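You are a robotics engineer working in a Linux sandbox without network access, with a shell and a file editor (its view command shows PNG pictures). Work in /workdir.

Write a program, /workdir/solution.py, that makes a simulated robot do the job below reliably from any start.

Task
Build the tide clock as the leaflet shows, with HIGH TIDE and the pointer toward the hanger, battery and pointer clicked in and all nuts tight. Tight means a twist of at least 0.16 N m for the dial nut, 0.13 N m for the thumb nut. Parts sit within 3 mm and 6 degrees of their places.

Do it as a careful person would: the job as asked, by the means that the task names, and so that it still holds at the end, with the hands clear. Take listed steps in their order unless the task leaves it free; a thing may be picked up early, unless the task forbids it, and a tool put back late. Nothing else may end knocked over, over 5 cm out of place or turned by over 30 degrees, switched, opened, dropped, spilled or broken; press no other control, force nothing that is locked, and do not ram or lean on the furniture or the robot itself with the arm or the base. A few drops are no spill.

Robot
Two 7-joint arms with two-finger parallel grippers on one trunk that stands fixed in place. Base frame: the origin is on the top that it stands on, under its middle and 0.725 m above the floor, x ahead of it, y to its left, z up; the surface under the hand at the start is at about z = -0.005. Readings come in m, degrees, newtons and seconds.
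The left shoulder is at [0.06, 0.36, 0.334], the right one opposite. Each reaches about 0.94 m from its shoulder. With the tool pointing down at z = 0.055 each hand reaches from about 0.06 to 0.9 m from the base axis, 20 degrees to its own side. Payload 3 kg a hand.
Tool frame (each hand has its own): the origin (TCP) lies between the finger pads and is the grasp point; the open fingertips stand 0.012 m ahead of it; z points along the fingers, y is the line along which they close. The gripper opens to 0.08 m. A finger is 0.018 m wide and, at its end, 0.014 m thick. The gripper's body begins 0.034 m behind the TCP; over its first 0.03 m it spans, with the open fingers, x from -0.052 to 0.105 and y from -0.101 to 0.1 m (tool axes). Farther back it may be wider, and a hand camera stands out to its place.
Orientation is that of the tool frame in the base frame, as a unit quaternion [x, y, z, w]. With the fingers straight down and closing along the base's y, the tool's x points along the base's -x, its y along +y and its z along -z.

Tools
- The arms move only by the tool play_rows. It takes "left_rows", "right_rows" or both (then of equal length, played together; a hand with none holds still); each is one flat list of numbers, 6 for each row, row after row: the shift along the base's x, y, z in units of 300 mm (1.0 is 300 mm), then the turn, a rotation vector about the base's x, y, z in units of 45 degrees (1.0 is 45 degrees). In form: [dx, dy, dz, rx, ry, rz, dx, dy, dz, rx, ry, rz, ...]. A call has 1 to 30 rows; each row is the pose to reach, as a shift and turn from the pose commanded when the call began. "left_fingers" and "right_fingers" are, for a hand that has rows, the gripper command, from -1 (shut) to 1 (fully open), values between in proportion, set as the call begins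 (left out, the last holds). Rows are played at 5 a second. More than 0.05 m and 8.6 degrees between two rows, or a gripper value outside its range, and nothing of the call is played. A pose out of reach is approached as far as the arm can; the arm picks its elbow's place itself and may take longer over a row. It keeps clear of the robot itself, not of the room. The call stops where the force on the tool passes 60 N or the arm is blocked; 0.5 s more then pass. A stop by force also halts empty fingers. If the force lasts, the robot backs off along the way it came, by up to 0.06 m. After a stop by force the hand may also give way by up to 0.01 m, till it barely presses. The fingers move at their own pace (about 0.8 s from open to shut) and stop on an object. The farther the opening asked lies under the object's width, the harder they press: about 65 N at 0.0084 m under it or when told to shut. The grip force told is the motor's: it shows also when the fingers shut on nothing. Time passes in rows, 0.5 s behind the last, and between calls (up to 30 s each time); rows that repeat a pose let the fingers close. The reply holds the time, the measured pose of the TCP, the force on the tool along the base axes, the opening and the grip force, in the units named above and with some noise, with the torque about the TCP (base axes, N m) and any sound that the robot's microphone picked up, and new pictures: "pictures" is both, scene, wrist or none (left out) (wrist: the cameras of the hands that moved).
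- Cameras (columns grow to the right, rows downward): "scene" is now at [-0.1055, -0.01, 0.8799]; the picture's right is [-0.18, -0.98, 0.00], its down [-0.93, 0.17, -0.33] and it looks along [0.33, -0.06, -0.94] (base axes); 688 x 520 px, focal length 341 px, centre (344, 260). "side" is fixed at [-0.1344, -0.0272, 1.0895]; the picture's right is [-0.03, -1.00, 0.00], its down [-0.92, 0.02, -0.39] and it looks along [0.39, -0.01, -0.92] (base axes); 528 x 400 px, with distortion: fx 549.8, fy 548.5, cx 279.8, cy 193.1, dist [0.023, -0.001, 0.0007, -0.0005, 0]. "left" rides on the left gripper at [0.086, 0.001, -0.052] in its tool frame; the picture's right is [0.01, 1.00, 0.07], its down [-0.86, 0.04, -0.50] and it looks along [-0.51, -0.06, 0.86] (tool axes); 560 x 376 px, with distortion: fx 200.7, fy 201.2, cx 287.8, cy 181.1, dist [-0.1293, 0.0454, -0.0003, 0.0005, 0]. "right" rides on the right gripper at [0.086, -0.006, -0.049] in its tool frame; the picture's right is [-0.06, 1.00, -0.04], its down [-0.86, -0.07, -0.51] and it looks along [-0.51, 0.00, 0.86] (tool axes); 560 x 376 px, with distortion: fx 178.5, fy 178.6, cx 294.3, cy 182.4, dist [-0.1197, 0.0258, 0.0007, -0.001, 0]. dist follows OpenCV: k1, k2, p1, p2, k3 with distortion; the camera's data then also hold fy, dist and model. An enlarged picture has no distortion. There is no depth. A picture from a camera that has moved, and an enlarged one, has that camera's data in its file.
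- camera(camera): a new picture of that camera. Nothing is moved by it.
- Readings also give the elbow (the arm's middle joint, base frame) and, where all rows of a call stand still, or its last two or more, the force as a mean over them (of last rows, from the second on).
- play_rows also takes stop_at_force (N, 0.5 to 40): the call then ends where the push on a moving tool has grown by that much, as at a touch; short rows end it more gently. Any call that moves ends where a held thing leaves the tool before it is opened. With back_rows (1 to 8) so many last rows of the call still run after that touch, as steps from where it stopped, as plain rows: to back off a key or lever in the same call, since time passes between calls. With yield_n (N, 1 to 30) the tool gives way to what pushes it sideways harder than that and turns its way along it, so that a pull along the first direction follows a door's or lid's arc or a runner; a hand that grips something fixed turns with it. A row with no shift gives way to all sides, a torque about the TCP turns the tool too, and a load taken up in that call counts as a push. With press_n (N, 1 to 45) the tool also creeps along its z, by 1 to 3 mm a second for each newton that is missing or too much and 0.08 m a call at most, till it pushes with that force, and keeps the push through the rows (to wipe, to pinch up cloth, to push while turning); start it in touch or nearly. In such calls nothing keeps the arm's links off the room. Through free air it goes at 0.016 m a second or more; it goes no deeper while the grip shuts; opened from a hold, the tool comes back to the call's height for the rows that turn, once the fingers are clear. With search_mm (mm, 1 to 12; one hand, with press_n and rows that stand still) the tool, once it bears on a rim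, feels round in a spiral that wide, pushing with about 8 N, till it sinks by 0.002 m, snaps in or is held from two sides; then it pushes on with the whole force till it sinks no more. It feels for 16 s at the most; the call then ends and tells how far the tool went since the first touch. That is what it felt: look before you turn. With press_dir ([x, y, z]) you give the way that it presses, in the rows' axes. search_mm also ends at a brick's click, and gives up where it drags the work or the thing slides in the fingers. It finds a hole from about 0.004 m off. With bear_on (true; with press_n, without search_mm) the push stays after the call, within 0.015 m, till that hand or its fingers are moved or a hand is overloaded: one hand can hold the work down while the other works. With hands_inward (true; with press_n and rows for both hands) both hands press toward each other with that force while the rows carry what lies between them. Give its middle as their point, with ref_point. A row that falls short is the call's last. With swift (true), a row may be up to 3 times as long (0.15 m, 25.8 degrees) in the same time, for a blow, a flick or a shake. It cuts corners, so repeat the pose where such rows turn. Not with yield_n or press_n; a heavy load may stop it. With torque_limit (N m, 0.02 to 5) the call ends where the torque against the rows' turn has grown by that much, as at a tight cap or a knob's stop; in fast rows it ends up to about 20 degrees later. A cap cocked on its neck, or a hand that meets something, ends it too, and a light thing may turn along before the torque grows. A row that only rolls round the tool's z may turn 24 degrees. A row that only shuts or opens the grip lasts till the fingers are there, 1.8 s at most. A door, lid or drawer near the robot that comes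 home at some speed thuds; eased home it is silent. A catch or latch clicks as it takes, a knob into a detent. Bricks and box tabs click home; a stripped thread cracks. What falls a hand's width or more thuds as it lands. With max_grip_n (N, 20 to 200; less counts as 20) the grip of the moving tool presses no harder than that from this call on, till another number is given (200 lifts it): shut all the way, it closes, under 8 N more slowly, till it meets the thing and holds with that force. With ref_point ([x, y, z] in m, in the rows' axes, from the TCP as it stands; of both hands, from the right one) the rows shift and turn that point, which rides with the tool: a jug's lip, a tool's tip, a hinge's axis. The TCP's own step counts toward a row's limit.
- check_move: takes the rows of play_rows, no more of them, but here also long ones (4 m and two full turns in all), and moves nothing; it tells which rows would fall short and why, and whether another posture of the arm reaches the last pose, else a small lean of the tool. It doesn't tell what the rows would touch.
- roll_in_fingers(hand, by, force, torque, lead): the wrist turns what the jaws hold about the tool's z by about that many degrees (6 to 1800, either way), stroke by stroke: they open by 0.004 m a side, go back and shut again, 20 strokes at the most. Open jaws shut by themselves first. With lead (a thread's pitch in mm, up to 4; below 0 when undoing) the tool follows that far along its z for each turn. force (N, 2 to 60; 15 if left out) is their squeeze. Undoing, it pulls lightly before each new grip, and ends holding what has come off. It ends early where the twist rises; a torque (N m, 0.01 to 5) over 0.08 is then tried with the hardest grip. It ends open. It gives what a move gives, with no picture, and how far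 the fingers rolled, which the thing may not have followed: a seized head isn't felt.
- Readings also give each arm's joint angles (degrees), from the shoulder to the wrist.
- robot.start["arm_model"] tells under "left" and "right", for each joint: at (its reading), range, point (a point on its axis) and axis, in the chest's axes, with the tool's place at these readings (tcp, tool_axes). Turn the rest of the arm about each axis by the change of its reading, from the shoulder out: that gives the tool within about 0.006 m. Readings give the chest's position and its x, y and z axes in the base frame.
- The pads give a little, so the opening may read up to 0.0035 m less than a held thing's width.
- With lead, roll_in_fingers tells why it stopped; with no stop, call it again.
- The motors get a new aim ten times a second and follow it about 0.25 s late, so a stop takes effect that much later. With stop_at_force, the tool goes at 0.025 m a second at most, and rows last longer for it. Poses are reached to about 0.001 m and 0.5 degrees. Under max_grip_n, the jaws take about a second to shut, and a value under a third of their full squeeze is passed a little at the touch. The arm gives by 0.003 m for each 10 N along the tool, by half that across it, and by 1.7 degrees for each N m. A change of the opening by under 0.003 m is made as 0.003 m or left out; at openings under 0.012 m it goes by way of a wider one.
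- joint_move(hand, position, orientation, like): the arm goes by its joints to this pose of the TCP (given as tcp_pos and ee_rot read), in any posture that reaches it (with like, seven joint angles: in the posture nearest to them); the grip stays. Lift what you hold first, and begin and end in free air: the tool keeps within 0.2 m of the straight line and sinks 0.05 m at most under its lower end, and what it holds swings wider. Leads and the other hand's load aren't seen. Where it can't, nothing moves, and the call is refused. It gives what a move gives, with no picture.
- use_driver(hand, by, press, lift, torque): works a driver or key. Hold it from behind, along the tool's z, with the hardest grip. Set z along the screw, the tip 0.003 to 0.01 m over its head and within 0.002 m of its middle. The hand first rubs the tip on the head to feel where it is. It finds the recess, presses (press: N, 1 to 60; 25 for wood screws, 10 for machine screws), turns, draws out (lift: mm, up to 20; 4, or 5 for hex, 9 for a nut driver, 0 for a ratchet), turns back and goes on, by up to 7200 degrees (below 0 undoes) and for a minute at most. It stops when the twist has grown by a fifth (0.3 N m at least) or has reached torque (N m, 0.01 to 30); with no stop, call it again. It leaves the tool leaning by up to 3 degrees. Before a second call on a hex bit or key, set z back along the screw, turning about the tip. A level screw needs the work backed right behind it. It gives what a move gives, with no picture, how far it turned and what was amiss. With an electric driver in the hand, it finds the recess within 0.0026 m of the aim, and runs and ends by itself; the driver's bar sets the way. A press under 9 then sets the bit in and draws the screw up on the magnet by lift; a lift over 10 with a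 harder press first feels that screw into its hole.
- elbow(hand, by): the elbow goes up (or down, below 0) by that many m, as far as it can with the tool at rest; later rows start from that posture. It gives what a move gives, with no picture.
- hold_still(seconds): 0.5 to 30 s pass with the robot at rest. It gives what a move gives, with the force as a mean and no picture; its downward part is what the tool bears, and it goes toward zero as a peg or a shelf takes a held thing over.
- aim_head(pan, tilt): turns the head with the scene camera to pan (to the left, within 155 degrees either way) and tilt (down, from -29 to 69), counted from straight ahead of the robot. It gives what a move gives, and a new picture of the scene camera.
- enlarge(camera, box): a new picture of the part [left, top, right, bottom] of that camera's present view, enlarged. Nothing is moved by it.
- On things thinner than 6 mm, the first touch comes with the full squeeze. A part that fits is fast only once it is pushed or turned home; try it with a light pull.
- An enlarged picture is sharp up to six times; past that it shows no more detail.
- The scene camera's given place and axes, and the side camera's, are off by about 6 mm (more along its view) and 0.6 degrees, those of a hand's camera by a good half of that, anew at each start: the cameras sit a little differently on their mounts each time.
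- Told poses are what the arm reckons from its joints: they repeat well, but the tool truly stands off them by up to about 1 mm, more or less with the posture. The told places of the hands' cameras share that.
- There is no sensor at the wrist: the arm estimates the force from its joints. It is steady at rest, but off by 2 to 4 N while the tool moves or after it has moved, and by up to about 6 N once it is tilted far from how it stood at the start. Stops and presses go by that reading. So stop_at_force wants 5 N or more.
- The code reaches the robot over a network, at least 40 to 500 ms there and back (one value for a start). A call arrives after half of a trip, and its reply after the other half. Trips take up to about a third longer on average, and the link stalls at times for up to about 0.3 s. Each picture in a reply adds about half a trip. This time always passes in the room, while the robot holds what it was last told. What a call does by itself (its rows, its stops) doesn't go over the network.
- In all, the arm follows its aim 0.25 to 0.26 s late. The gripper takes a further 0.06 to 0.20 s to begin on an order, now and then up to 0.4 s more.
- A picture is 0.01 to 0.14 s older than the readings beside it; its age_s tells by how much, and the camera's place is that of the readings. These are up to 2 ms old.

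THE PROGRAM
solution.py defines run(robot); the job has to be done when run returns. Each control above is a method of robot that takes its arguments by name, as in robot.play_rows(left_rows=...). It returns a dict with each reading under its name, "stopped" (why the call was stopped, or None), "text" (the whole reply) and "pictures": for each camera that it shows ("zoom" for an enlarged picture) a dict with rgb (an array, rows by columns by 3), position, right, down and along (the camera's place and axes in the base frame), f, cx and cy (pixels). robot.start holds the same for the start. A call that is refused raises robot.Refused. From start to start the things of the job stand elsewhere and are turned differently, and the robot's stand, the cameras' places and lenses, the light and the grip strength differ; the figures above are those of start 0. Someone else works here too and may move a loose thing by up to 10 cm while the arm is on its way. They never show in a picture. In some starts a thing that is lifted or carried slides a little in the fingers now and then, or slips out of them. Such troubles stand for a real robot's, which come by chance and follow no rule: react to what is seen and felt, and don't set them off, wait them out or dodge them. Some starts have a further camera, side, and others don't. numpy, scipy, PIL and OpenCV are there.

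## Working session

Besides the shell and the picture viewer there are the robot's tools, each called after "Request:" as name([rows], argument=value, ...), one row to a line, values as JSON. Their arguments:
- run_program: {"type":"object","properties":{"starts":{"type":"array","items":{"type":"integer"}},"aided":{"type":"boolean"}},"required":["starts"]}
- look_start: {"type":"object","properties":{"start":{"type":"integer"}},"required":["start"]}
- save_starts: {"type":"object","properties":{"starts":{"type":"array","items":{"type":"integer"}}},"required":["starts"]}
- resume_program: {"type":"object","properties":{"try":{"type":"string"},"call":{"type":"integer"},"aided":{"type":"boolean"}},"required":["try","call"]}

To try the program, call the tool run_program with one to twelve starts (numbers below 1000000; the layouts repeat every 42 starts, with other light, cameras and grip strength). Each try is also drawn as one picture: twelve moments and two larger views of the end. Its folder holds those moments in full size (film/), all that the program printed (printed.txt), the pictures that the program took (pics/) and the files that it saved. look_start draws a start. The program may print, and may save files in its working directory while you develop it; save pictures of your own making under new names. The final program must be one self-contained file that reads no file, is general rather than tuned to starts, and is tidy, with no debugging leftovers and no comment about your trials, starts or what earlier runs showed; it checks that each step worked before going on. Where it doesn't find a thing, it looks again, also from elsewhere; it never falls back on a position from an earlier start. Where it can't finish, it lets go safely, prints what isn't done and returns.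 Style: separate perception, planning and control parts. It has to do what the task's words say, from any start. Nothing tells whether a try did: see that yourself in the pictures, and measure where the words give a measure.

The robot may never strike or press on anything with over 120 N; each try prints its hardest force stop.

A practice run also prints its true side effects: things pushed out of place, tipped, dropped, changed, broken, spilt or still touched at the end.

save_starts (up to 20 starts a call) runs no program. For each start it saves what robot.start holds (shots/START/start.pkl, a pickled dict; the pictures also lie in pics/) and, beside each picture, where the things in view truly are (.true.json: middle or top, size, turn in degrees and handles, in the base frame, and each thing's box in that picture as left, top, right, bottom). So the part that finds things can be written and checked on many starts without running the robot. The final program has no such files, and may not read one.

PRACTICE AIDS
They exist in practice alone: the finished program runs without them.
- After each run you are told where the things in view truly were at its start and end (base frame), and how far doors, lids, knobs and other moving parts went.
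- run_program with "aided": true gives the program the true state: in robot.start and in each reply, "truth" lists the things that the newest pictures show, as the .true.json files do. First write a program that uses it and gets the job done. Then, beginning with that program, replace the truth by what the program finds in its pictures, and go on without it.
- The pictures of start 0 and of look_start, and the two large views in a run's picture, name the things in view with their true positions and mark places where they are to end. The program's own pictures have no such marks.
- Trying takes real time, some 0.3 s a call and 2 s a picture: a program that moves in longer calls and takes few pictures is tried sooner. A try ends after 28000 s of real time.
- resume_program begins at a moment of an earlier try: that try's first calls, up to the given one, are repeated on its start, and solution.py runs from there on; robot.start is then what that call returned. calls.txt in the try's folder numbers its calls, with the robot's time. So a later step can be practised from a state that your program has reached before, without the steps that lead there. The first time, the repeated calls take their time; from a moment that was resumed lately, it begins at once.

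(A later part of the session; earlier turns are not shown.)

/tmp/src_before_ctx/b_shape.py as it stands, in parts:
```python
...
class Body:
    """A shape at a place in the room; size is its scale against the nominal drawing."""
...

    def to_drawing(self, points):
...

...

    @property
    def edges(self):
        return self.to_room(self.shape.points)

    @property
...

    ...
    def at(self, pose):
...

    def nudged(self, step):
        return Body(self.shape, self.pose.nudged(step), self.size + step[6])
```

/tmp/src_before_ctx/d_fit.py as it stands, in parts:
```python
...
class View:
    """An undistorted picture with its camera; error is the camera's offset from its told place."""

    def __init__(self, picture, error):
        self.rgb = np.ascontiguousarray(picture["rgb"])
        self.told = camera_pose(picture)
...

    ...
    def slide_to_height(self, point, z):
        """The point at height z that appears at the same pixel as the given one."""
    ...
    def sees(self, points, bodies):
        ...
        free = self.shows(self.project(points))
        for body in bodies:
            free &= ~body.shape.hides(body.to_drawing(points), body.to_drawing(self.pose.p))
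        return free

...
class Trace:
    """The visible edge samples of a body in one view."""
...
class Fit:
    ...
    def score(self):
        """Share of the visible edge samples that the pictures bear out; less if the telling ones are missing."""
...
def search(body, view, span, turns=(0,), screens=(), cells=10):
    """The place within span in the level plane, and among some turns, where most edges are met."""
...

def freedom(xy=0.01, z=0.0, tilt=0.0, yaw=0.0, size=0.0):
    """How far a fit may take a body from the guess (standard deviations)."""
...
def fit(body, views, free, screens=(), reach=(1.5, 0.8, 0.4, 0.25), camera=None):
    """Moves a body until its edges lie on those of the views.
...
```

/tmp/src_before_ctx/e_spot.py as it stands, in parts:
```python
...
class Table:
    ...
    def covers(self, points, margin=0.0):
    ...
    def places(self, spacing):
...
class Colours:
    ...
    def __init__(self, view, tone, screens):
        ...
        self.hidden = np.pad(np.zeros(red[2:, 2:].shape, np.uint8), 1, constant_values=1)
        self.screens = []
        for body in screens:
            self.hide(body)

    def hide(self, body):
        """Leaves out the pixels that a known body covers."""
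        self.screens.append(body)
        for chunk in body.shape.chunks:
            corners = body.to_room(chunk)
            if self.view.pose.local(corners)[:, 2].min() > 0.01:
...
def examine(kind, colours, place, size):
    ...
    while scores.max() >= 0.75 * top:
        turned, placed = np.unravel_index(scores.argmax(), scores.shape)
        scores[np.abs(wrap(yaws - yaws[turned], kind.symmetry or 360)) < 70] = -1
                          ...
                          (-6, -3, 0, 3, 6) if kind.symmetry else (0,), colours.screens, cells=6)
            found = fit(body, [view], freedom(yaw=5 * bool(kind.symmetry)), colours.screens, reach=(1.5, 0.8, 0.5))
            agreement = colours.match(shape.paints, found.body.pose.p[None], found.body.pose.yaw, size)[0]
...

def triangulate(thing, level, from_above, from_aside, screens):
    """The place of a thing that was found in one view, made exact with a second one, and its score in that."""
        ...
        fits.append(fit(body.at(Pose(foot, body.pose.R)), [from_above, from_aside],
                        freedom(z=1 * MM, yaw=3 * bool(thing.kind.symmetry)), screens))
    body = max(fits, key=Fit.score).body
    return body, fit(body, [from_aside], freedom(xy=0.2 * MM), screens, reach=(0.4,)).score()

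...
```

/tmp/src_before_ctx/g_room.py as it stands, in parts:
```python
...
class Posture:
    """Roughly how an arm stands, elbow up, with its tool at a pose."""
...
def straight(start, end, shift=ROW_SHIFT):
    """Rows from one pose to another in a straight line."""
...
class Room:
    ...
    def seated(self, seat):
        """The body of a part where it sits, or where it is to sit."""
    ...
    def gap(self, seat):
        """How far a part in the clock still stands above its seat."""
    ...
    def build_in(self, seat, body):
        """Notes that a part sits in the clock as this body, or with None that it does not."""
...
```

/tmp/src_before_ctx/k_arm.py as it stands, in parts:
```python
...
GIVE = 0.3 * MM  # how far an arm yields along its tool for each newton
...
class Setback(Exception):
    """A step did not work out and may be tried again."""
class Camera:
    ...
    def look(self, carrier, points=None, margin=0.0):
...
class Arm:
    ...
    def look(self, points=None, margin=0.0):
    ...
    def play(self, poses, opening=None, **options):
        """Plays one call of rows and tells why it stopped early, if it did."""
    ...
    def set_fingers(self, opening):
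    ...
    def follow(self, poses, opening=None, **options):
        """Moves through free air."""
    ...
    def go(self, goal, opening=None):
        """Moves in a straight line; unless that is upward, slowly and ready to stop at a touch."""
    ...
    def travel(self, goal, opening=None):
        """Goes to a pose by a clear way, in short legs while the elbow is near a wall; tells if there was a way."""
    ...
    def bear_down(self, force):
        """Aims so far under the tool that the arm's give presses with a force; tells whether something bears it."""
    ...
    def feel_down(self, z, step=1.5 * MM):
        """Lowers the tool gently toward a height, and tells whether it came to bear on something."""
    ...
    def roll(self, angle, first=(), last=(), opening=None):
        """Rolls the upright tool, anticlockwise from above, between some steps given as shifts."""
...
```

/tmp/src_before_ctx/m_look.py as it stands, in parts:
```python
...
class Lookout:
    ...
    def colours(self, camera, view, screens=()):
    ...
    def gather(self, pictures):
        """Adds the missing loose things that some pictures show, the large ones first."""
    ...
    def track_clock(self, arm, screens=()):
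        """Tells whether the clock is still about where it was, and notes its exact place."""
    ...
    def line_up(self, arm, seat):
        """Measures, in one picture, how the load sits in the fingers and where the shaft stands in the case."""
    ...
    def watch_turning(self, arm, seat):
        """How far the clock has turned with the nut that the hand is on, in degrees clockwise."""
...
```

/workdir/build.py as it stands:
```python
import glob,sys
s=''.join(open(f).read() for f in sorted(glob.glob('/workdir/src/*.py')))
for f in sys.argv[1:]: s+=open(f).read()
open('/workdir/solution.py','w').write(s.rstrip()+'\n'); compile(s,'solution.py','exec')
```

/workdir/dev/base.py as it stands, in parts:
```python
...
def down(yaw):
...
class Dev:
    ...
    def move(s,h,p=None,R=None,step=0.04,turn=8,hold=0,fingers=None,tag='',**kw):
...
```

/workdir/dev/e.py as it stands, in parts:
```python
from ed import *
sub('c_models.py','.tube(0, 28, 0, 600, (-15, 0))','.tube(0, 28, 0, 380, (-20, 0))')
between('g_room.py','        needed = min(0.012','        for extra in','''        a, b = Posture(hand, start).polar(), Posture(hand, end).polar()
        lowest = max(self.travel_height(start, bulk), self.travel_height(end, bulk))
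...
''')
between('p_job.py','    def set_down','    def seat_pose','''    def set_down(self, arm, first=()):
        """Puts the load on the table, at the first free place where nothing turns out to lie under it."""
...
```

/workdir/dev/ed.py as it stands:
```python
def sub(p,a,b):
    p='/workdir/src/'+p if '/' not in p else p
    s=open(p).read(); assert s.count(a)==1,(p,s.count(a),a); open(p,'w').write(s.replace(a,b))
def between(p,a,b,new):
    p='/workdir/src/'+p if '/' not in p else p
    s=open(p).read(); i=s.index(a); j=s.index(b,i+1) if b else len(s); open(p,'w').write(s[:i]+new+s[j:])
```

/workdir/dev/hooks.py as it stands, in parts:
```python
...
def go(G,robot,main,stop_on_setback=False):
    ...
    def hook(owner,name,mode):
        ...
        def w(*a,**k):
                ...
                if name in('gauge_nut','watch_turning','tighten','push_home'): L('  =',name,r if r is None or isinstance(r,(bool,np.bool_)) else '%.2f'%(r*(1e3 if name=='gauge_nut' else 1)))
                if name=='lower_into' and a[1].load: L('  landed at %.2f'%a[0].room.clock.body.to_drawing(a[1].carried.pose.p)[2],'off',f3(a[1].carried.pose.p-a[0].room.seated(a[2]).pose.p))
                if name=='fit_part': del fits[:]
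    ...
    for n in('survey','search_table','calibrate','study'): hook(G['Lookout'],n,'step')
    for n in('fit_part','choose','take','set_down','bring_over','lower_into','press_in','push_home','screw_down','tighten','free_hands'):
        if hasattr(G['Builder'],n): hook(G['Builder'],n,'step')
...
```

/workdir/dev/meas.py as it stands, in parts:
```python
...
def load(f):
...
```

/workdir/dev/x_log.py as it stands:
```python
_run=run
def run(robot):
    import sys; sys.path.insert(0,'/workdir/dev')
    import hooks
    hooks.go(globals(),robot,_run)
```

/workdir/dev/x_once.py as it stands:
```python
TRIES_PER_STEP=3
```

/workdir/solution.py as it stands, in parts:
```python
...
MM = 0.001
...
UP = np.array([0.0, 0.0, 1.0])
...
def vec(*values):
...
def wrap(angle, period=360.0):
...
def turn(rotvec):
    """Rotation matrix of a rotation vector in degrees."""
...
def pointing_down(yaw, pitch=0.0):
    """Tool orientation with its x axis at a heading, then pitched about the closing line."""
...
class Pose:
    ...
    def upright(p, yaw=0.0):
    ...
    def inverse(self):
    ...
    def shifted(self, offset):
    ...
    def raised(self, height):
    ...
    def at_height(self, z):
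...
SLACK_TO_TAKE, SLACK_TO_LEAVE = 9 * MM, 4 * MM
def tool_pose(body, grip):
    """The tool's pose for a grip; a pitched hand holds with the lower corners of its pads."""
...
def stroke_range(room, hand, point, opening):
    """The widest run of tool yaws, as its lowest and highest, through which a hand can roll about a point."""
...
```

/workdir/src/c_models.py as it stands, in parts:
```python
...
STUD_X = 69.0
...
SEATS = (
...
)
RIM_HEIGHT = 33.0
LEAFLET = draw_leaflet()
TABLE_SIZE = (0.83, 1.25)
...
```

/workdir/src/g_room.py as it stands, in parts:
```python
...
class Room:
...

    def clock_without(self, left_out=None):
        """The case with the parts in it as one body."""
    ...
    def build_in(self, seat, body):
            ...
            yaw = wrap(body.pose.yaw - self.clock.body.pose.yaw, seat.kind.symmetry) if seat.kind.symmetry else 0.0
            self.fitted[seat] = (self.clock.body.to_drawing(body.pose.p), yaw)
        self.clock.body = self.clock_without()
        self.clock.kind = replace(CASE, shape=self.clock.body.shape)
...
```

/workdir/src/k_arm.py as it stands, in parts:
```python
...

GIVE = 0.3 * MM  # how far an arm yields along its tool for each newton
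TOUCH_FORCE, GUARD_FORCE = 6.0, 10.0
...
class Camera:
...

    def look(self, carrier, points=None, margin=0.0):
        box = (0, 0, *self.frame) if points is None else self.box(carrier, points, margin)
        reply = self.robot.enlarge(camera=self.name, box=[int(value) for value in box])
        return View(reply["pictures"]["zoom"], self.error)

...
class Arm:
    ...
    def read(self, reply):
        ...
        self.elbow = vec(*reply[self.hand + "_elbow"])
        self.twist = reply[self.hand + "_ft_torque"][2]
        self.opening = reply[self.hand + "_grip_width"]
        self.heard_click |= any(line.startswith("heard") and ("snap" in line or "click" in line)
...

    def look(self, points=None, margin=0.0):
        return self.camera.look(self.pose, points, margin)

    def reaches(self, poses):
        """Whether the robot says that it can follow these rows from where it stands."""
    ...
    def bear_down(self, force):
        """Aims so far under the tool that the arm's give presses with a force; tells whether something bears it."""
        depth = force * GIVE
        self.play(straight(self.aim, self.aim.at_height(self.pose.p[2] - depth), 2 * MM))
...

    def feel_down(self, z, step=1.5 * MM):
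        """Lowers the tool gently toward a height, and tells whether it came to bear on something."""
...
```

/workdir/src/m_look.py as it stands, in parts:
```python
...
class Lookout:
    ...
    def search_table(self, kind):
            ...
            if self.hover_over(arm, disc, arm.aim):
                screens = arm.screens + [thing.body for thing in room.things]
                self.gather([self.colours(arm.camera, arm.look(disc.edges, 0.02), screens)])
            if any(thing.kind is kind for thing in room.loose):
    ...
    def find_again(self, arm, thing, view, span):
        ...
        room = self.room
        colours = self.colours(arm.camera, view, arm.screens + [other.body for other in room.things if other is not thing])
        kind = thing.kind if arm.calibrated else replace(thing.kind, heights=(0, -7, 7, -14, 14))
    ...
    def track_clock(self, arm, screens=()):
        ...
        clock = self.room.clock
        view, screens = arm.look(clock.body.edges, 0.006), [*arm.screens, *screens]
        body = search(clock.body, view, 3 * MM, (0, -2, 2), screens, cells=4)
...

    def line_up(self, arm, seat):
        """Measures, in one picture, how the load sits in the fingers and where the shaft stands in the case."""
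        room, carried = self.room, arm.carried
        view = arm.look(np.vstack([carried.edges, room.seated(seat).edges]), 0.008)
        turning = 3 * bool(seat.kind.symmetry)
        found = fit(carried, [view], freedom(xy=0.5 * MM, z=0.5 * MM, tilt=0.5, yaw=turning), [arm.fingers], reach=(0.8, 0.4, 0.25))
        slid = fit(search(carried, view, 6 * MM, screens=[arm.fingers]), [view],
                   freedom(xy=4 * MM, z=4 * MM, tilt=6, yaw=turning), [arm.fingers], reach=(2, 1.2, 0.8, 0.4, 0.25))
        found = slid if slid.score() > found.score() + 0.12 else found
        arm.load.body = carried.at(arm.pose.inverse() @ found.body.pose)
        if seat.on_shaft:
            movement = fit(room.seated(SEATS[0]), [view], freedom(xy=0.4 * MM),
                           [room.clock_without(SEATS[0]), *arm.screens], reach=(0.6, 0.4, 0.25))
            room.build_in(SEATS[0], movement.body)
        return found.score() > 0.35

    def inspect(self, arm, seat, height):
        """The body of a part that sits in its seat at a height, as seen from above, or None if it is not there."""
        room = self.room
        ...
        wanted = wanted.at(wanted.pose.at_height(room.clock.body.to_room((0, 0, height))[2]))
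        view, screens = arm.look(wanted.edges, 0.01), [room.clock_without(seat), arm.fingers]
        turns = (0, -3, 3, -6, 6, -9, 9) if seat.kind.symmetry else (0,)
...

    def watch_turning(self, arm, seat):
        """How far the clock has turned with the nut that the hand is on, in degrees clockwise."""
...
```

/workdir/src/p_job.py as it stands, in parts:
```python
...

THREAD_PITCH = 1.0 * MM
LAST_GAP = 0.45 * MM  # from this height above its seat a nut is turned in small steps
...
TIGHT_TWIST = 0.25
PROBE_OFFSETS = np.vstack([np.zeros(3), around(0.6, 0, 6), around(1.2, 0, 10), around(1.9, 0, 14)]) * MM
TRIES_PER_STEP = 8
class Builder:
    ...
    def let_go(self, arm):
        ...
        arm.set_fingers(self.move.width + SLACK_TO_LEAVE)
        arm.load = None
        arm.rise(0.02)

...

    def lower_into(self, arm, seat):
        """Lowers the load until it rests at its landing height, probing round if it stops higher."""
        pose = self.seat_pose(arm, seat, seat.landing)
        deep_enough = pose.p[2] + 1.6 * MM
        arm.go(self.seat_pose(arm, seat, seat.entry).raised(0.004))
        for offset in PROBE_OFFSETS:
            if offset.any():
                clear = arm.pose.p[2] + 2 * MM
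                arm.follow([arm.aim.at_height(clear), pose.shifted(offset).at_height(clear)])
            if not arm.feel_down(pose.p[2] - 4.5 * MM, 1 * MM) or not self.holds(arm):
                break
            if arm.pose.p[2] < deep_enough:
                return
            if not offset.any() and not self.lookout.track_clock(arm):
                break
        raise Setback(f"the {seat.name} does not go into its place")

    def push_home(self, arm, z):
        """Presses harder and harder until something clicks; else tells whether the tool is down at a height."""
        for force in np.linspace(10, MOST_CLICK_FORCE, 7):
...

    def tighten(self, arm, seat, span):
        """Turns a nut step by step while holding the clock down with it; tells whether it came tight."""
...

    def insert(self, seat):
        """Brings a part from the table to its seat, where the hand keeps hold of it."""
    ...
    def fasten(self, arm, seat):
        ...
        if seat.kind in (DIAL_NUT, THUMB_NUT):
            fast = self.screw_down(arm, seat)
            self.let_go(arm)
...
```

```bash
cd /workdir && cat > /tmp/e2.py <<'EOF'
import sys; sys.path.insert(0,'/workdir/dev')
from ed import *
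F='d_fit.py'
between(F,'''    """An undistorted picture with its camera; error''','''        self.rgb =''','''    """An undistorted picture with its camera.

    error is the camera's offset from its told place, and screens are bodies that ride before its lens.
    """

    def __init__(self, picture, error, screens=()):
        self.screens = screens
''')
sub(F,'''        for body in bodies:
            free &=''','''        for body in (*self.screens, *bodies):
            free &=''')
S='e_spot.py'
sub(S,'''        self.screens = []
        for body in screens:
            self.hide(body)

    def hide(self, body):
        """Leaves out the pixels that a known body covers."""
        self.screens.append(body)
''','''        self.screens = []
        for body in (*view.screens, *screens):
            self.hide(body)

    def hide(self, body):
        """Leaves out the pixels that a known body covers."""
        if body not in self.view.screens:
            self.screens.append(body)
''')
between(S,'''        turned, placed = np.unravel_index''','''            found = fit(body, [view], freedom(yaw=5''','''        best_yaw = yaws[scores.max(axis=1).argmax()]
        aside = wrap(yaws - best_yaw, kind.symmetry or 360)
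        turned, placed = np.nonzero((scores >= 0.97 * scores.max()) & (np.abs(aside) < 20)[:, None])
        scores[np.abs(aside) < 70] = -1
        for height in kind.heights:
            foot = view.slide_to_height(places[placed].mean(axis=0), place[2] + height * size * MM)
            body = search(Body(shape, Pose.upright(foot, best_yaw + aside[turned].mean()), size), view, 4 * MM,
                          (-6, -3, 0, 3, 6) if kind.symmetry else (0,), colours.screens, cells=6)
''')
sub(S,"def triangulate(thing, level, from_above, from_aside, screens):","def triangulate(thing, level, from_above, from_aside):")
sub(S,"yaw=3 * bool(thing.kind.symmetry)), screens))","yaw=3 * bool(thing.kind.symmetry))))")
sub(S,"freedom(xy=0.2 * MM), screens, reach=(0.4,))","freedom(xy=0.2 * MM), reach=(0.4,))")

R='g_room.py'
sub(R,'''            self.fitted[seat] = (self.clock.body.to_drawing(body.pose.p), yaw)
''','''            place = self.clock.body.to_drawing(body.pose.p)
            place[:2] = seat.place[:2] + np.clip(place - seat.place, -PLAY, PLAY)[:2]
            self.fitted[seat] = (place, yaw)
''')
sub('c_models.py',"RIM_HEIGHT = 33.0\n","RIM_HEIGHT, PLAY = 33.0, 1.2\n")

A='k_arm.py'
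sub(A,"GIVE = 0.3 * MM  # how far an arm yields along its tool for each newton","GIVE = vec(0.15, 0.15, 0.3) * MM  # how far an arm with its tool pointing down yields for each newton")
sub(A,'''    def look(self, carrier, points=None, margin=0.0):''','''    def look(self, carrier, points=None, margin=0.0, screens=()):''')
sub(A,'''View(reply["pictures"]["zoom"], self.error)''','''View(reply["pictures"]["zoom"], self.error, screens)''')
sub(A,'''        self.twist = reply[self.hand + "_ft_torque"][2]
''','''        self.force = vec(*reply[self.hand + "_ft_force"])
''')
between(A,'''    @property
    def screens(self):''','''    def reaches''','''    def look(self, points=None, margin=0.0):
        return self.camera.look(self.pose, points, margin, [self.fingers, self.carried] if self.load else [self.fingers])

''')
between(A,'''        depth = force * GIVE''','''    def feel_down''','''        depth = force * GIVE[2]
        self.play(straight(self.aim, self.aim.at_height(self.pose.p[2] - depth), 2 * MM))
        return self.pose.p[2] - self.aim.p[2] > 0.55 * depth

    def push(self, force, unloaded):
        """Shifts the aim until the tool pushes with a force, counted from the reading that it gave unloaded."""
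        start = self.pose.p
        for _ in range(3):
            missing = force - (unloaded - self.force)
            if np.abs(missing).max() < 3 or np.linalg.norm(self.pose.p - start) > 1.5 * MM:
                return
            self.play(straight(self.aim, self.aim.shifted(np.clip(missing, -25, 25) * GIVE), 2 * MM))

    def ease_off(self):
        self.play([Pose(self.pose.p, self.aim.R)])

''')

L='m_look.py'
sub(L,'''                screens = arm.screens + [thing.body for thing in room.things]
                self.gather([self.colours(arm.camera, arm.look(disc.edges, 0.02), screens)])''',
'''                self.gather([self.colours(arm.camera, arm.look(disc.edges, 0.02), [thing.body for thing in room.things])])''')
sub(L,"arm.screens + [other.body for other","[other.body for other")
sub(L,"view, screens = arm.look(clock.body.edges, 0.006), [*arm.screens, *screens]","view = arm.look(clock.body.edges, 0.006)")
between(L,'''    def line_up''','''    def inspect''','''    def line_up(self, arm, seat):
        """Measures, in one picture, how the load sits in the fingers and where that stands which is to take it."""
        room, carried = self.room, arm.carried
        view = arm.look(np.vstack([carried.edges, room.seated(seat).edges]), 0.008)
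        view.screens, clock = [arm.fingers], room.clock.body
        turning = 3 * bool(seat.kind.symmetry)
        found = fit(carried, [view], freedom(xy=0.5 * MM, z=0.5 * MM, tilt=0.5, yaw=turning), [clock], reach=(0.8, 0.4, 0.25))
        slid = fit(search(carried, view, 6 * MM, screens=[clock]), [view],
                   freedom(xy=4 * MM, z=4 * MM, tilt=6, yaw=turning), [clock], reach=(2, 1.2, 0.8, 0.4, 0.25))
        found = slid if slid.score() > found.score() + 0.12 else found
        arm.load.body = carried.at(arm.pose.inverse() @ found.body.pose)
        pieces = [replace(clock, shape=CASE.shape), *(room.seated(other) for other in SEATS if other in room.fitted)]
        guide = pieces.pop(1 if seat.on_shaft else 0)
        exact = fit(guide, [view], freedom(xy=0.4 * MM), [found.body, *pieces], reach=(0.6, 0.4, 0.25)).body
        room.clock.body = clock.at(clock.pose.shifted(exact.pose.p - guide.pose.p))
        return found.score() > 0.35

''')
sub(L,"[room.clock_without(seat), arm.fingers]","[room.clock_without(seat)]")
between(L,'''    def watch_turning''',None,'''    def watch_turning(self, arm, seat, most):
        """How far the clock has turned with the nut that the hand is on, in degrees clockwise."""
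        room, clock = self.room, self.room.clock
        body, pivot = room.clock_without(seat), Pose(room.seated(seat).pose.p)
        view, screens = arm.look(body.edges, 0.004), [room.seated(seat)]
        starts = {0.0, likeliest_turn(body, pivot.p, np.arange(4, -most - 6, -1.0), view, screens)}
        found = max((fit(body.swung(pivot.p, angle), [view], freedom(z=0.5 * MM, yaw=2), screens) for angle in starts),
                    key=Fit.score)
        if found.score() < 0.35:
            raise Setback("the clock has moved away under the hand")
        clock.body = clock.body.at(found.body.pose.at_height(body.pose.p[2]))
        return wrap(body.pose.yaw - found.body.pose.yaw)

    def gauge_nut(self, arm, seat):
        """How far the nut between the fingers seems to stand above its seat."""
        room = self.room
        nut, known = room.seated(seat), room.clock_without(seat)
        view = arm.look(nut.edges, 0.016)
        rest = fit(known, [view], freedom(xy=1 * MM), [nut], reach=(0.8, 0.4, 0.25)).body
        shift = rest.pose.p - known.pose.p
        fits = [fit(nut.at(nut.pose.shifted(shift).raised(rise)), [view], freedom(xy=0.0, z=1 * MM), [rest], reach=(0.5, 0.3, 0.2))
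                for rise in vec(0, -1, 1) * MM]
        return room.gap(seat) + max(fits, key=Fit.score).body.pose.p[2] - nut.pose.p[2]


''')
sub('b_shape.py','''    def nudged(self, step):
        return Body(''','''    def swung(self, pivot, angle):
        """Turned about the upright line through a point."""
        return self.at(Pose.upright(pivot, angle) @ self.pose.shifted(-pivot))

    def nudged(self, step):
        return Body(''')
sub(F,'''def freedom(''','''def likeliest_turn(body, pivot, angles, view, screens):
    """The turn of a body about an upright line at which most edges are met."""
    def support(angle):
        trace = Trace(body.swung(pivot, angle), view, screens)
        return len(trace.index) and trace.support(trace.pixels[None], max(1.5, 0.8 * MM * trace.density.mean()))[0]
    return max(angles, key=support)


def freedom(''')

J='p_job.py'
between(J,"THREAD_PITCH =","PROBE_OFFSETS",'''THREAD_PITCH = 0.85 * MM
LAST_GAP = 0.6 * MM  # from this height above its seat a nut is turned in small steps
SMALL_STEP, LARGE_STEP, TIGHTENING_TURN, MOST_TURNS = 15.0, 150.0, 38.0, 14
RUNNING_FORCE, MOST_CLICK_FORCE = 6.0, 52.0
HOLDING_FORCE = {DIAL_NUT: 28.0, THUMB_NUT: 44.0}
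''')
between(J,"    def lower_into","    def push_home",'''    def lower_into(self, arm, seat):
        """Lowers the load until it rests inside its seat, probing round if it stops higher."""
        pose, bottom = self.seat_pose(arm, seat, seat.inside), self.seat_pose(arm, seat, seat.place[2] - 4).p[2]
        arm.go(self.seat_pose(arm, seat, seat.entry).raised(0.004))
        for offset in PROBE_OFFSETS:
            if offset.any():
                clear = arm.pose.p[2] + 2 * MM
                arm.follow([arm.aim.at_height(clear), pose.shifted(offset).at_height(clear)])
            if not arm.feel_down(bottom, 1 * MM) or not self.holds(arm):
                break
            if arm.pose.p[2] < pose.p[2]:
                if seat.kind in (DIAL, RING) and not (self.lookout.line_up(arm, seat) and arm.carried.pose.tilt < 4):
                    break
                return
            if not offset.any() and not self.lookout.track_clock(arm):
                break
        raise Setback(f"the {seat.name} does not go into its place")

''')
between(J,"    def tighten","    def insert",'''    def regrip(self, arm, seat):
        """Opens round a nut, rolls back by whole facets and shuts on it again; tells how far the hand can turn on."""
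        opening, nut = self.move.width + SLACK_TO_TAKE, tool_pose(self.room.seated(seat), self.move.grip).p
        point = arm.pose.at_height(nut[2] - min(self.room.gap(seat), 0)).p
        low, high = stroke_range(self.room, arm.hand, point, opening)
        yaw = Posture(arm.hand, arm.aim).yaw
        back = max((high - yaw + 1) // 45 * 45, 0)
        arm.roll(back, first=[arm.pose.p - arm.aim.p, np.zeros(3)], last=[point - arm.pose.p], opening=opening)
        arm.set_fingers(0.0)
        if not self.holds(arm) or yaw + back - low < SMALL_STEP:
            raise Setback(f"the {arm.hand} hand cannot turn the {seat.name}")
        return yaw + back - low

    def turn_nut(self, arm, seat, angle):
        """Turns the nut in the fingers clockwise; tells how far the clock went round with it."""
        arm.roll(-angle)
        along = self.lookout.watch_turning(arm, seat, angle)
        self.room.sink(seat, (angle - along) / 360 * THREAD_PITCH)
        return along

    def run_stroke(self, arm, seat):
        """Runs a nut down by one stroke, in smaller steps as it nears its seat; tells whether it got there."""
        room, span = self.room, self.regrip(arm, seat)
        room.sink(seat, 0.5 * (room.gap(seat) - self.lookout.gauge_nut(arm, seat)))
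        arm.bear_down(RUNNING_FORCE)
        while span >= SMALL_STEP:
            step = min(span, np.clip((room.gap(seat) - LAST_GAP) / THREAD_PITCH * 360, SMALL_STEP, LARGE_STEP))
            span -= step
            if self.turn_nut(arm, seat, step) > 3:
                return True
        return False

    def tighten(self, arm, seat):
        """Turns a seated nut on until it is tight, holding the clock down with it, and tries it with a light turn."""
        self.regrip(arm, seat)
        unloaded, level, turned = arm.force, arm.pose.p[2], 0.0
        for _ in range(5):
            inward = (self.room.clock.body.pose.p - arm.pose.p) * (1, 1, 0) / (STUD_X * MM)
            arm.push(HOLDING_FORCE[seat.kind] * (0.2 * inward - UP), unloaded)
            opening = arm.opening
            along = self.turn_nut(arm, seat, SMALL_STEP)
            turned += SMALL_STEP - along if abs(arm.opening - opening) < 0.35 * MM else 0
            if turned > TIGHTENING_TURN or along > 0.7 * SMALL_STEP or arm.pose.p[2] < level - 1.8 * MM:
                break
        self.regrip(arm, seat)
        return self.turn_nut(arm, seat, 10) > 5

    def screw_down(self, arm, seat):
        """Screws down a nut that sits on its thread; tells whether it came tight."""
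        room, opening = self.room, self.move.width + SLACK_TO_TAKE
        point = tool_pose(room.seated(seat), self.move.grip).p
        low, high = stroke_range(room, arm.hand, point, opening)
        if np.linalg.norm(arm.pose.p - point) > 0.008:
            if not arm.travel(Pose(point, pointing_down(high)).raised(0.025), opening) or arm.feel_down(point[2]):
                return False
        strokes = math.ceil(MOST_TURNS * 360 / max(high - low - 20, 45))
        return any(self.run_stroke(arm, seat) and self.tighten(arm, seat) for _ in range(strokes))

''')
sub(J,'''            fast = self.screw_down(arm, seat)''','''            arm.load = None
            fast = self.screw_down(arm, seat)''')
sub(R,'''    def clock_without(''','''    def sink(self, seat, depth):
        """Notes that a part in the clock has gone down."""
        part = self.seated(seat)
        self.build_in(seat, part.at(part.pose.raised(-depth)))

    def clock_without(''')
H='/workdir/dev/hooks.py'
sub(H,"'screw_down','tighten',","'screw_down','tighten','run_stroke',")
sub(H,"                if name=='lower_into'","                if name=='run_stroke': L('  = run_stroke',r,'gap %.2f'%(a[0].room.gap(a[2])*1e3))\n                if name=='lower_into'")
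EOF
python /tmp/e2.py && python build.py dev/x_once.py dev/x_log.py && python -m pyflakes solution.py 2>/dev/null | head; grep -n "arm.screens\|\.twist" src/[kmp]*.py; python dev/t7.py 2>&1 | grep -c MISS; python dev/t7.py 2>&1 | cut -c1-200 | head -30
```

```text
src/m_look.py:162:        sense = np.sign(Posture(arm.hand, arm.aim).twist) or 1
src/p_job.py:67:        thing.body, score = triangulate(thing, room.level, from_above, arm.look(thing.body.edges, 0.012), arm.screens)
6
/workdir/runs/022_start0 leaflet [-0.0086  0.0026] 0.3 0.006
0 2.9s dial 0.83/0; pointer 0.89/0; thumb nut 0.91/0; thumb nut 0.89/0; dial nut MISS
1 3.0s ring 0.71/0; movement 0.53/0; battery 0.84/-2; thumb nut 0.90/0
2 2.9s dial 0.86/0
3 2.6s ring 0.86/0
4 2.3s ring 0.63/0; battery 0.89/1; ?pointer 0.58
5 2.6s ring 0.55/2; movement 0.36/1; battery 0.82/3; thumb nut 0.75/0; ?rest 0.58
6 2.0s movement 0.23/-1; battery 0.72/0
7 2.1s dial 0.75/-1; dial nut MISS; ?pointer 0.56; ?rest 0.51
8 2.1s dial 0.72/0; pointer 0.87/0; thumb nut 0.66/0; thumb nut 0.70/0
/workdir/runs/022_start1 leaflet [-0.0044 -0.0072] 0.2 0.005
0 2.5s movement 0.75/0; battery 0.73/0; thumb nut 0.85/0; thumb nut 0.87/0; dial nut 0.79/0
1 2.7s ring 0.68/0; pointer 0.83/0
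2 2.9s dial 0.77/0; battery 0.72/0; ?pointer 0.52
3 2.4s ring 0.67/0
4 1.5s ring 0.63/0; pointer 0.85/0
5 2.2s dial 0.63/5; battery 0.80/0; dial nut 0.71/0; ?pointer 0.58; ?thumb nut 0.69; ?dial nut 0.50
6 2.8s ring 0.57/0; dial 0.56/5; movement 0.75/0; battery 0.68/176; pointer 0.72/0; thumb nut 0.80/0; thumb nut 0.77/0; dial nut 0.80/0; ?dial nut 0.62
/workdir/runs/022_start26 leaflet [-0.0168 -0.0122] -0.6 0.005
0 2.6s movement 0.82/0; battery 0.72/4; thumb nut 0.88/0; ?rest 0.61
1 2.8s ring 0.77/0; battery 0.71/4; ?thumb nut 0.55; ?rest 0.63
2 2.4s dial 0.81/1; pointer 0.87/0; thumb nut MISS; thumb nut 0.86/0; dial nut 0.84/0
3 1.2s 
4 2.4s ring 0.77/0; battery 0.59/1; ?rest 0.55
5 1.9s ring 0.29/-5; battery 0.75/0; ?rest 0.65
6 1.3s battery 0.69/0; ?rest 0.65
7 2.5s ring MISS; pointer 0.83/0; thumb nut 0.68/0; thumb nut 0.87/0
8 2.9s ring 0.31/-76; dial 0.93/0; movement 0.76/0; battery 0.70/0; pointer 0.52/3; thumb nut 0.79/0; thumb nut 0.73/0; ?pointer 0.57; ?rest 0.62
/workdir/runs/022_start32 leaflet [ 0.0048 -0.0072] -0.2 -0.001
0 2.7s movement 0.60/0; battery 0.78/0; thumb nut 0.87/0; thumb nut 0.90/0; dial nut MISS; ?pointer 0.51; ?rest 0.51
```

```bash
cd /workdir && cat > /tmp/e3.py <<'EOF'
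import sys; sys.path.insert(0,'/workdir/dev')
from ed import *
J='p_job.py'
sub(J,"arm.look(thing.body.edges, 0.012), arm.screens)","arm.look(thing.body.edges, 0.012))")
sub(J,'''        self.regrip(arm, seat)
        unloaded, level, turned = arm.force, arm.pose.p[2], 0.0
        for _ in range(5):
''','''        span = turned = 0.0
        for _ in range(5):
            if span < SMALL_STEP:
                span = self.regrip(arm, seat)
                unloaded, level = arm.force, arm.pose.p[2]
            span -= SMALL_STEP
''')
EOF
python /tmp/e3.py && echo "TRIES_PER_STEP=4" > dev/x_once.py && python build.py dev/x_once.py dev/x_log.py
```

```text
(no output)
```

Request:
run_program(starts=[2,3,4,5,8,9,11,12], aided=true)

```text
start 2: the program ran to its end; ended at 697 s after 616 calls; force stops 2, the hardest at 87 N; side effects: none; picture: runs/030_start2/film.png
truly, at the start (base frame, m): wooden clock case middle [0.404, -0.071, 0.024], turned -134.0 degrees; clock movement middle [0.309, 0.097, 0.016], turned -59.0 degrees; tide dial middle [0.352, 0.239, -0.002], turned -94.0 degrees; porthole ring middle [0.431, -0.289, 0.001], turned 33.0 degrees; clock battery middle [0.165, 0.15, -0.001], turned -54.0 degrees; dial nut middle [0.309, -0.362, -0.004], turned -18.0 degrees; clock pointer middle [0.255, -0.187, -0.002], turned -139.0 degrees; thumb nut middle [0.249, 0.019, -0.002], turned -95.0 degrees; thumb nut middle [0.208, -0.102, -0.002], turned -155.0 degrees; leaflet middle [0.643, 0.037, 0.13], turned -82.0 degrees
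truly, at the end (base frame, m): wooden clock case middle [0.347, -0.126, 0.024], turned 123.0 degrees; clock movement middle [0.367, -0.113, 0.022], turned 123.0 degrees; tide dial middle [0.364, -0.114, 0.03], turned 121.0 degrees; porthole ring middle [0.363, -0.114, 0.035], turned -57.0 degrees; clock battery middle [0.381, -0.104, 0.017], turned 123.0 degrees; dial nut middle [0.364, -0.115, 0.032], turned 89.0 degrees; clock pointer middle [0.35, -0.124, 0.044], turned 124.0 degrees; thumb nut middle [0.328, -0.058, 0.05], turned -41.0 degrees; thumb nut middle [0.208, -0.102, -0.002], turned -155.0 degrees
[70] Setback: the battery is no longer under the hand
[294] Setback: the left hand was stopped while turning: stopped in row 2 (left hand): the force on the tool passed its limit at 60 N (the readings are from after the stop); the commanded pose is now the measured one
[520] Setback: the left hand was stopped while turning: stopped in row 2 (left hand): the force on the tool passed its limit at 87 N (the readings are from after the stop); the commanded pose is now the measured one
[547] Setback: the first thumb nut does not sit as it should
[587] Setback: the clock has moved away under the hand
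[610] Setback: the left hand cannot turn the first thumb nut
[616] Not done: first thumb nut, second thumb nut

start 3: the program ran to its end; ended at 836 s after 642 calls; force stops 0; side effects: none; picture: runs/030_start3/film.png
truly, at the start (base frame, m): wooden clock case middle [0.39, 0.033, 0.027], turned -7.0 degrees; clock movement middle [0.1, 0.186, 0.018], turned -112.0 degrees; tide dial middle [0.387, 0.295, -0.001], turned -178.0 degrees; porthole ring middle [0.39, -0.204, 0.003], turned 170.0 degrees; clock battery middle [0.268, 0.244, 0.0], turned -90.0 degrees; dial nut middle [0.163, -0.256, -0.002], turned 17.0 degrees; clock pointer middle [0.325, -0.375, 0.0], turned -162.0 degrees; thumb nut middle [0.218, -0.032, 0.0], turned 66.0 degrees; thumb nut middle [0.235, 0.119, 0.0], turned -59.0 degrees; leaflet middle [0.638, 0.003, 0.12], turned -91.0 degrees
truly, at the end (base frame, m): wooden clock case middle [0.376, 0.04, 0.027], turned -113.0 degrees; clock movement middle [0.352, 0.05, 0.025], turned -113.0 degrees; tide dial middle [0.357, 0.048, 0.034], turned -114.0 degrees; porthole ring middle [0.356, 0.049, 0.038], turned 67.0 degrees; clock battery middle [0.336, 0.057, 0.019], turned -113.0 degrees; dial nut middle [0.356, 0.048, 0.035], turned -122.0 degrees; clock pointer middle [0.373, 0.041, 0.048], turned -113.0 degrees; thumb nut middle [0.385, 0.115, 0.055], turned 166.0 degrees; thumb nut middle [0.328, -0.018, 0.055], turned -13.0 degrees
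[642] The tide clock is built.

start 4: the program ran to its end; ended at 718 s after 591 calls; force stops 0; side effects: none; picture: runs/030_start4/film.png
truly, at the start (base frame, m): wooden clock case middle [0.398, 0.078, 0.03], turned 89.0 degrees; clock movement middle [0.041, 0.113, 0.02], turned 16.0 degrees; tide dial middle [0.366, 0.313, 0.001], turned -157.0 degrees; porthole ring middle [0.532, -0.287, 0.005], turned 163.0 degrees; clock battery middle [0.236, -0.028, 0.002], turned -4.0 degrees; dial nut middle [0.254, -0.295, -0.001], turned -10.0 degrees; clock pointer middle [0.206, 0.261, 0.001], turned -176.0 degrees; thumb nut middle [0.338, -0.051, 0.001], turned -142.0 degrees; thumb nut middle [0.164, 0.038, 0.001], turned 78.0 degrees; leaflet middle [0.608, 0.207, 0.135], turned -81.0 degrees
truly, at the end (base frame, m): wooden clock case middle [0.399, 0.086, 0.03], turned 66.0 degrees; clock movement middle [0.424, 0.075, 0.027], turned 66.0 degrees; tide dial middle [0.42, 0.077, 0.037], turned 68.0 degrees; porthole ring middle [0.42, 0.076, 0.041], turned -113.0 degrees; clock battery middle [0.441, 0.068, 0.022], turned 67.0 degrees; dial nut middle [0.42, 0.077, 0.038], turned -54.0 degrees; clock pointer middle [0.403, 0.085, 0.051], turned 65.0 degrees; thumb nut middle [0.45, 0.145, 0.062], turned -166.0 degrees; thumb nut middle [0.164, 0.038, 0.001], turned 78.0 degrees
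[179] Setback: the dial nut is no longer under the hand
[415] Setback: the ring does not go into its place
[492] Setback: the clock has moved away under the hand
[522] Setback: the case is not where it was seen
[549] Setback: the clock has moved away under the hand
[585] Setback: the clock has moved away under the hand
[591] Not done: first thumb nut, second thumb nut

start 5: the program ran to its end; ended at 550 s after 451 calls; force stops 0; side effects: none; picture: runs/030_start5/film.png
truly, at the start (base frame, m): wooden clock case middle [0.21, 0.044, 0.025], turned 71.0 degrees; clock movement middle [0.164, 0.17, 0.016], turned 72.0 degrees; tide dial middle [0.422, 0.26, -0.001], turned 159.0 degrees; porthole ring middle [0.405, -0.212, 0.002], turned 27.0 degrees; clock battery middle [0.462, -0.081, 0.0], turned 141.0 degrees; dial nut middle [0.21, -0.278, -0.003], turned 88.0 degrees; clock pointer middle [0.273, 0.315, 0.005], turned 2.0 degrees; thumb nut middle [0.401, 0.091, -0.001], turned -126.0 degrees; thumb nut middle [0.348, 0.014, -0.001], turned -13.0 degrees; leaflet middle [0.642, -0.022, 0.119], turned -91.0 degrees
truly, at the end (base frame, m): wooden clock case middle [0.205, 0.041, 0.025], turned 33.0 degrees; clock movement middle [0.218, 0.02, 0.022], turned 33.0 degrees; tide dial middle [0.216, 0.024, 0.03], turned 30.0 degrees; porthole ring middle [0.405, -0.212, 0.002], turned 27.0 degrees; clock battery middle [0.226, 0.007, 0.017], turned 33.0 degrees; dial nut middle [0.215, 0.024, 0.032], turned -129.0 degrees; clock pointer middle [0.273, 0.315, 0.005], turned 2.0 degrees; thumb nut middle [0.401, 0.091, -0.001], turned -126.0 degrees; thumb nut middle [0.348, 0.014, -0.001], turned -13.0 degrees
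[317] Setback: the left hand cannot turn the dial nut
[401] Setback: no hand can get at the pointer
[432] Setback: the pointer is not where it was seen
[444] Setback: no hand can get at the pointer
[451] Setback: no hand can get at the pointer
[451] Not done: pointer, ring, first thumb nut, second thumb nut

start 8: the program ran to its end; ended at 1146 s after 823 calls; force stops 0; side effects: none; picture: runs/030_start8/film.png
truly, at the start (base frame, m): wooden clock case middle [0.369, 0.14, 0.029], turned -71.0 degrees; clock movement middle [0.169, 0.088, 0.02], turned -173.0 degrees; tide dial middle [0.435, 0.384, 0.003], turned 108.0 degrees; porthole ring middle [0.436, -0.09, 0.007], turned -66.0 degrees; clock battery middle [0.432, -0.288, 0.004], turned 118.0 degrees; dial nut middle [0.245, -0.028, 0.002], turned 85.0 degrees; clock pointer middle [0.228, 0.309, 0.01], turned 5.0 degrees; thumb nut middle [0.159, -0.007, 0.004], turned 30.0 degrees; thumb nut middle [0.294, -0.152, 0.004], turned 140.0 degrees; leaflet middle [0.643, 0.127, 0.129], turned -80.0 degrees
truly, at the end (base frame, m): wooden clock case middle [0.369, 0.108, 0.029], turned -147.0 degrees; clock movement middle [0.357, 0.127, 0.027], turned -147.0 degrees; tide dial middle [0.359, 0.124, 0.035], turned -150.0 degrees; porthole ring middle [0.359, 0.124, 0.039], turned -147.0 degrees; clock battery middle [0.348, 0.141, 0.022], turned -147.0 degrees; dial nut middle [0.359, 0.124, 0.036], turned 106.0 degrees; clock pointer middle [0.368, 0.111, 0.048], turned -147.0 degrees; thumb nut middle [0.159, -0.007, 0.004], turned 30.0 degrees; thumb nut middle [0.304, 0.089, 0.054], turned 80.0 degrees
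[732] Setback: the clock has moved away under the hand
[760] Setback: the clock has moved away under the hand
[788] Setback: the right hand was stopped while turning: stopped in row 7 (right hand): the held thing left the tool; the commanded pose is now the measured one
[818] Setback: the case is not where it was seen
[823] Not done: first thumb nut, second thumb nut

start 9: the program ran to its end; ended at 972 s after 683 calls; force stops 0; side effects: none; picture: runs/030_start9/film.png
truly, at the start (base frame, m): wooden clock case middle [0.38, 0.096, 0.031], turned -82.0 degrees; clock movement middle [0.205, -0.112, 0.022], turned 21.0 degrees; tide dial middle [0.437, -0.127, 0.004], turned 106.0 degrees; porthole ring middle [0.309, 0.371, 0.008], turned 70.0 degrees; clock battery middle [0.138, 0.209, 0.005], turned -114.0 degrees; dial nut middle [0.168, 0.2, 0.003], turned -16.0 degrees; clock pointer middle [0.155, 0.012, 0.005], turned -74.0 degrees; thumb nut middle [0.217, 0.08, 0.005], turned 49.0 degrees; thumb nut middle [0.197, -0.216, 0.005], turned 60.0 degrees; leaflet middle [0.618, 0.136, 0.133], turned -82.0 degrees
truly, at the end (base frame, m): wooden clock case middle [0.366, 0.04, 0.031], turned 147.0 degrees; clock movement middle [0.381, 0.061, 0.029], turned 147.0 degrees; tide dial middle [0.379, 0.058, 0.037], turned 142.0 degrees; porthole ring middle [0.378, 0.057, 0.042], turned -33.0 degrees; clock battery middle [0.39, 0.075, 0.023], turned 147.0 degrees; dial nut middle [0.378, 0.058, 0.039], turned 172.0 degrees; clock pointer middle [0.369, 0.043, 0.051], turned 147.0 degrees; thumb nut middle [0.217, 0.08, 0.005], turned 49.0 degrees; thumb nut middle [0.32, 0.095, 0.058], turned 47.0 degrees
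[390] Setback: the clock has moved away under the hand
[594] Setback: the clock has moved away under the hand
[622] Setback: the clock has moved away under the hand
[650] Setback: the clock has moved away under the hand
[678] Setback: the first thumb nut does not sit as it should
[683] Not done: first thumb nut, second thumb nut

start 11: the program ran to its end; ended at 662 s after 515 calls; force stops 0; side effects: none; picture: runs/030_start11/film.png
truly, at the start (base frame, m): wooden clock case middle [0.377, -0.006, 0.026], turned 91.0 degrees; clock movement middle [0.181, 0.13, 0.016], turned 58.0 degrees; tide dial middle [0.391, -0.227, -0.003], turned 88.0 degrees; porthole ring middle [0.492, 0.249, 0.001], turned 8.0 degrees; clock battery middle [0.256, -0.221, -0.002], turned -36.0 degrees; dial nut middle [0.36, -0.505, -0.005], turned 30.0 degrees; clock pointer middle [0.347, 0.177, -0.003], turned -174.0 degrees; thumb nut middle [0.265, -0.391, -0.003], turned 23.0 degrees; thumb nut middle [0.531, -0.356, -0.003], turned -68.0 degrees; leaflet middle [0.65, -0.086, 0.128], turned -91.0 degrees
truly, at the end (base frame, m): wooden clock case middle [0.379, 0.002, 0.026], turned 72.0 degrees; clock movement middle [0.404, -0.006, 0.023], turned 72.0 degrees; tide dial middle [0.399, -0.005, 0.032], turned 72.0 degrees; porthole ring middle [0.492, 0.249, 0.001], turned 8.0 degrees; clock battery middle [0.421, -0.012, 0.017], turned 72.0 degrees; dial nut middle [0.4, -0.005, 0.034], turned -61.0 degrees; clock pointer middle [0.382, -0.001, 0.047], turned 79.0 degrees; thumb nut middle [0.265, -0.391, -0.003], turned 23.0 degrees; thumb nut middle [0.531, -0.356, -0.003], turned -68.0 degrees
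[163] Setback: the right hand did not get through: stopped in row 14 (right hand): the held thing left the tool; the commanded pose is now the measured one
[363] Setback: the pointer does not sit as it should
[413] Setback: no hand can get at the pointer
[460] Setback: no hand can get at the pointer
[509] Setback: no hand can get at the pointer
[515] Not done: pointer, ring, first thumb nut, second thumb nut

start 12: the program ran to its end; ended at 1127 s after 733 calls; force stops 0; side effects: none; picture: runs/030_start12/film.png
truly, at the start (base frame, m): wooden clock case middle [0.401, 0.068, 0.027], turned -123.0 degrees; clock movement middle [0.207, -0.089, 0.018], turned 54.0 degrees; tide dial middle [0.448, -0.334, 0.0], turned -164.0 degrees; porthole ring middle [0.415, 0.32, 0.003], turned 178.0 degrees; clock battery middle [0.201, 0.198, 0.001], turned -103.0 degrees; dial nut middle [0.182, -0.223, -0.002], turned 108.0 degrees; clock pointer middle [0.263, -0.399, 0.0], turned -147.0 degrees; thumb nut middle [0.457, -0.148, 0.0], turned -17.0 degrees; thumb nut middle [0.276, -0.257, 0.0], turned 126.0 degrees; leaflet middle [0.646, 0.01, 0.134], turned -90.0 degrees
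truly, at the end (base frame, m): wooden clock case middle [0.393, 0.065, 0.027], turned -152.0 degrees; clock movement middle [0.382, 0.087, 0.024], turned -152.0 degrees; tide dial middle [0.384, 0.084, 0.033], turned -154.0 degrees; porthole ring middle [0.384, 0.084, 0.037], turned 28.0 degrees; clock battery middle [0.374, 0.102, 0.019], turned -152.0 degrees; dial nut middle [0.384, 0.083, 0.034], turned -63.0 degrees; clock pointer middle [0.392, 0.068, 0.046], turned -152.0 degrees; thumb nut middle [0.457, -0.148, 0.0], turned -17.0 degrees; thumb nut middle [0.276, -0.257, 0.0], turned 126.0 degrees
[303] Setback: the pointer is no longer under the hand
[443] Setback: the ring does not go into its place
[526] Setback: the ring does not go into its place
[668] Setback: the ring does not go into its place
[728] Setback: the ring does not sit as it should
[733] Not done: ring, first thumb nut, second thumb nut
```

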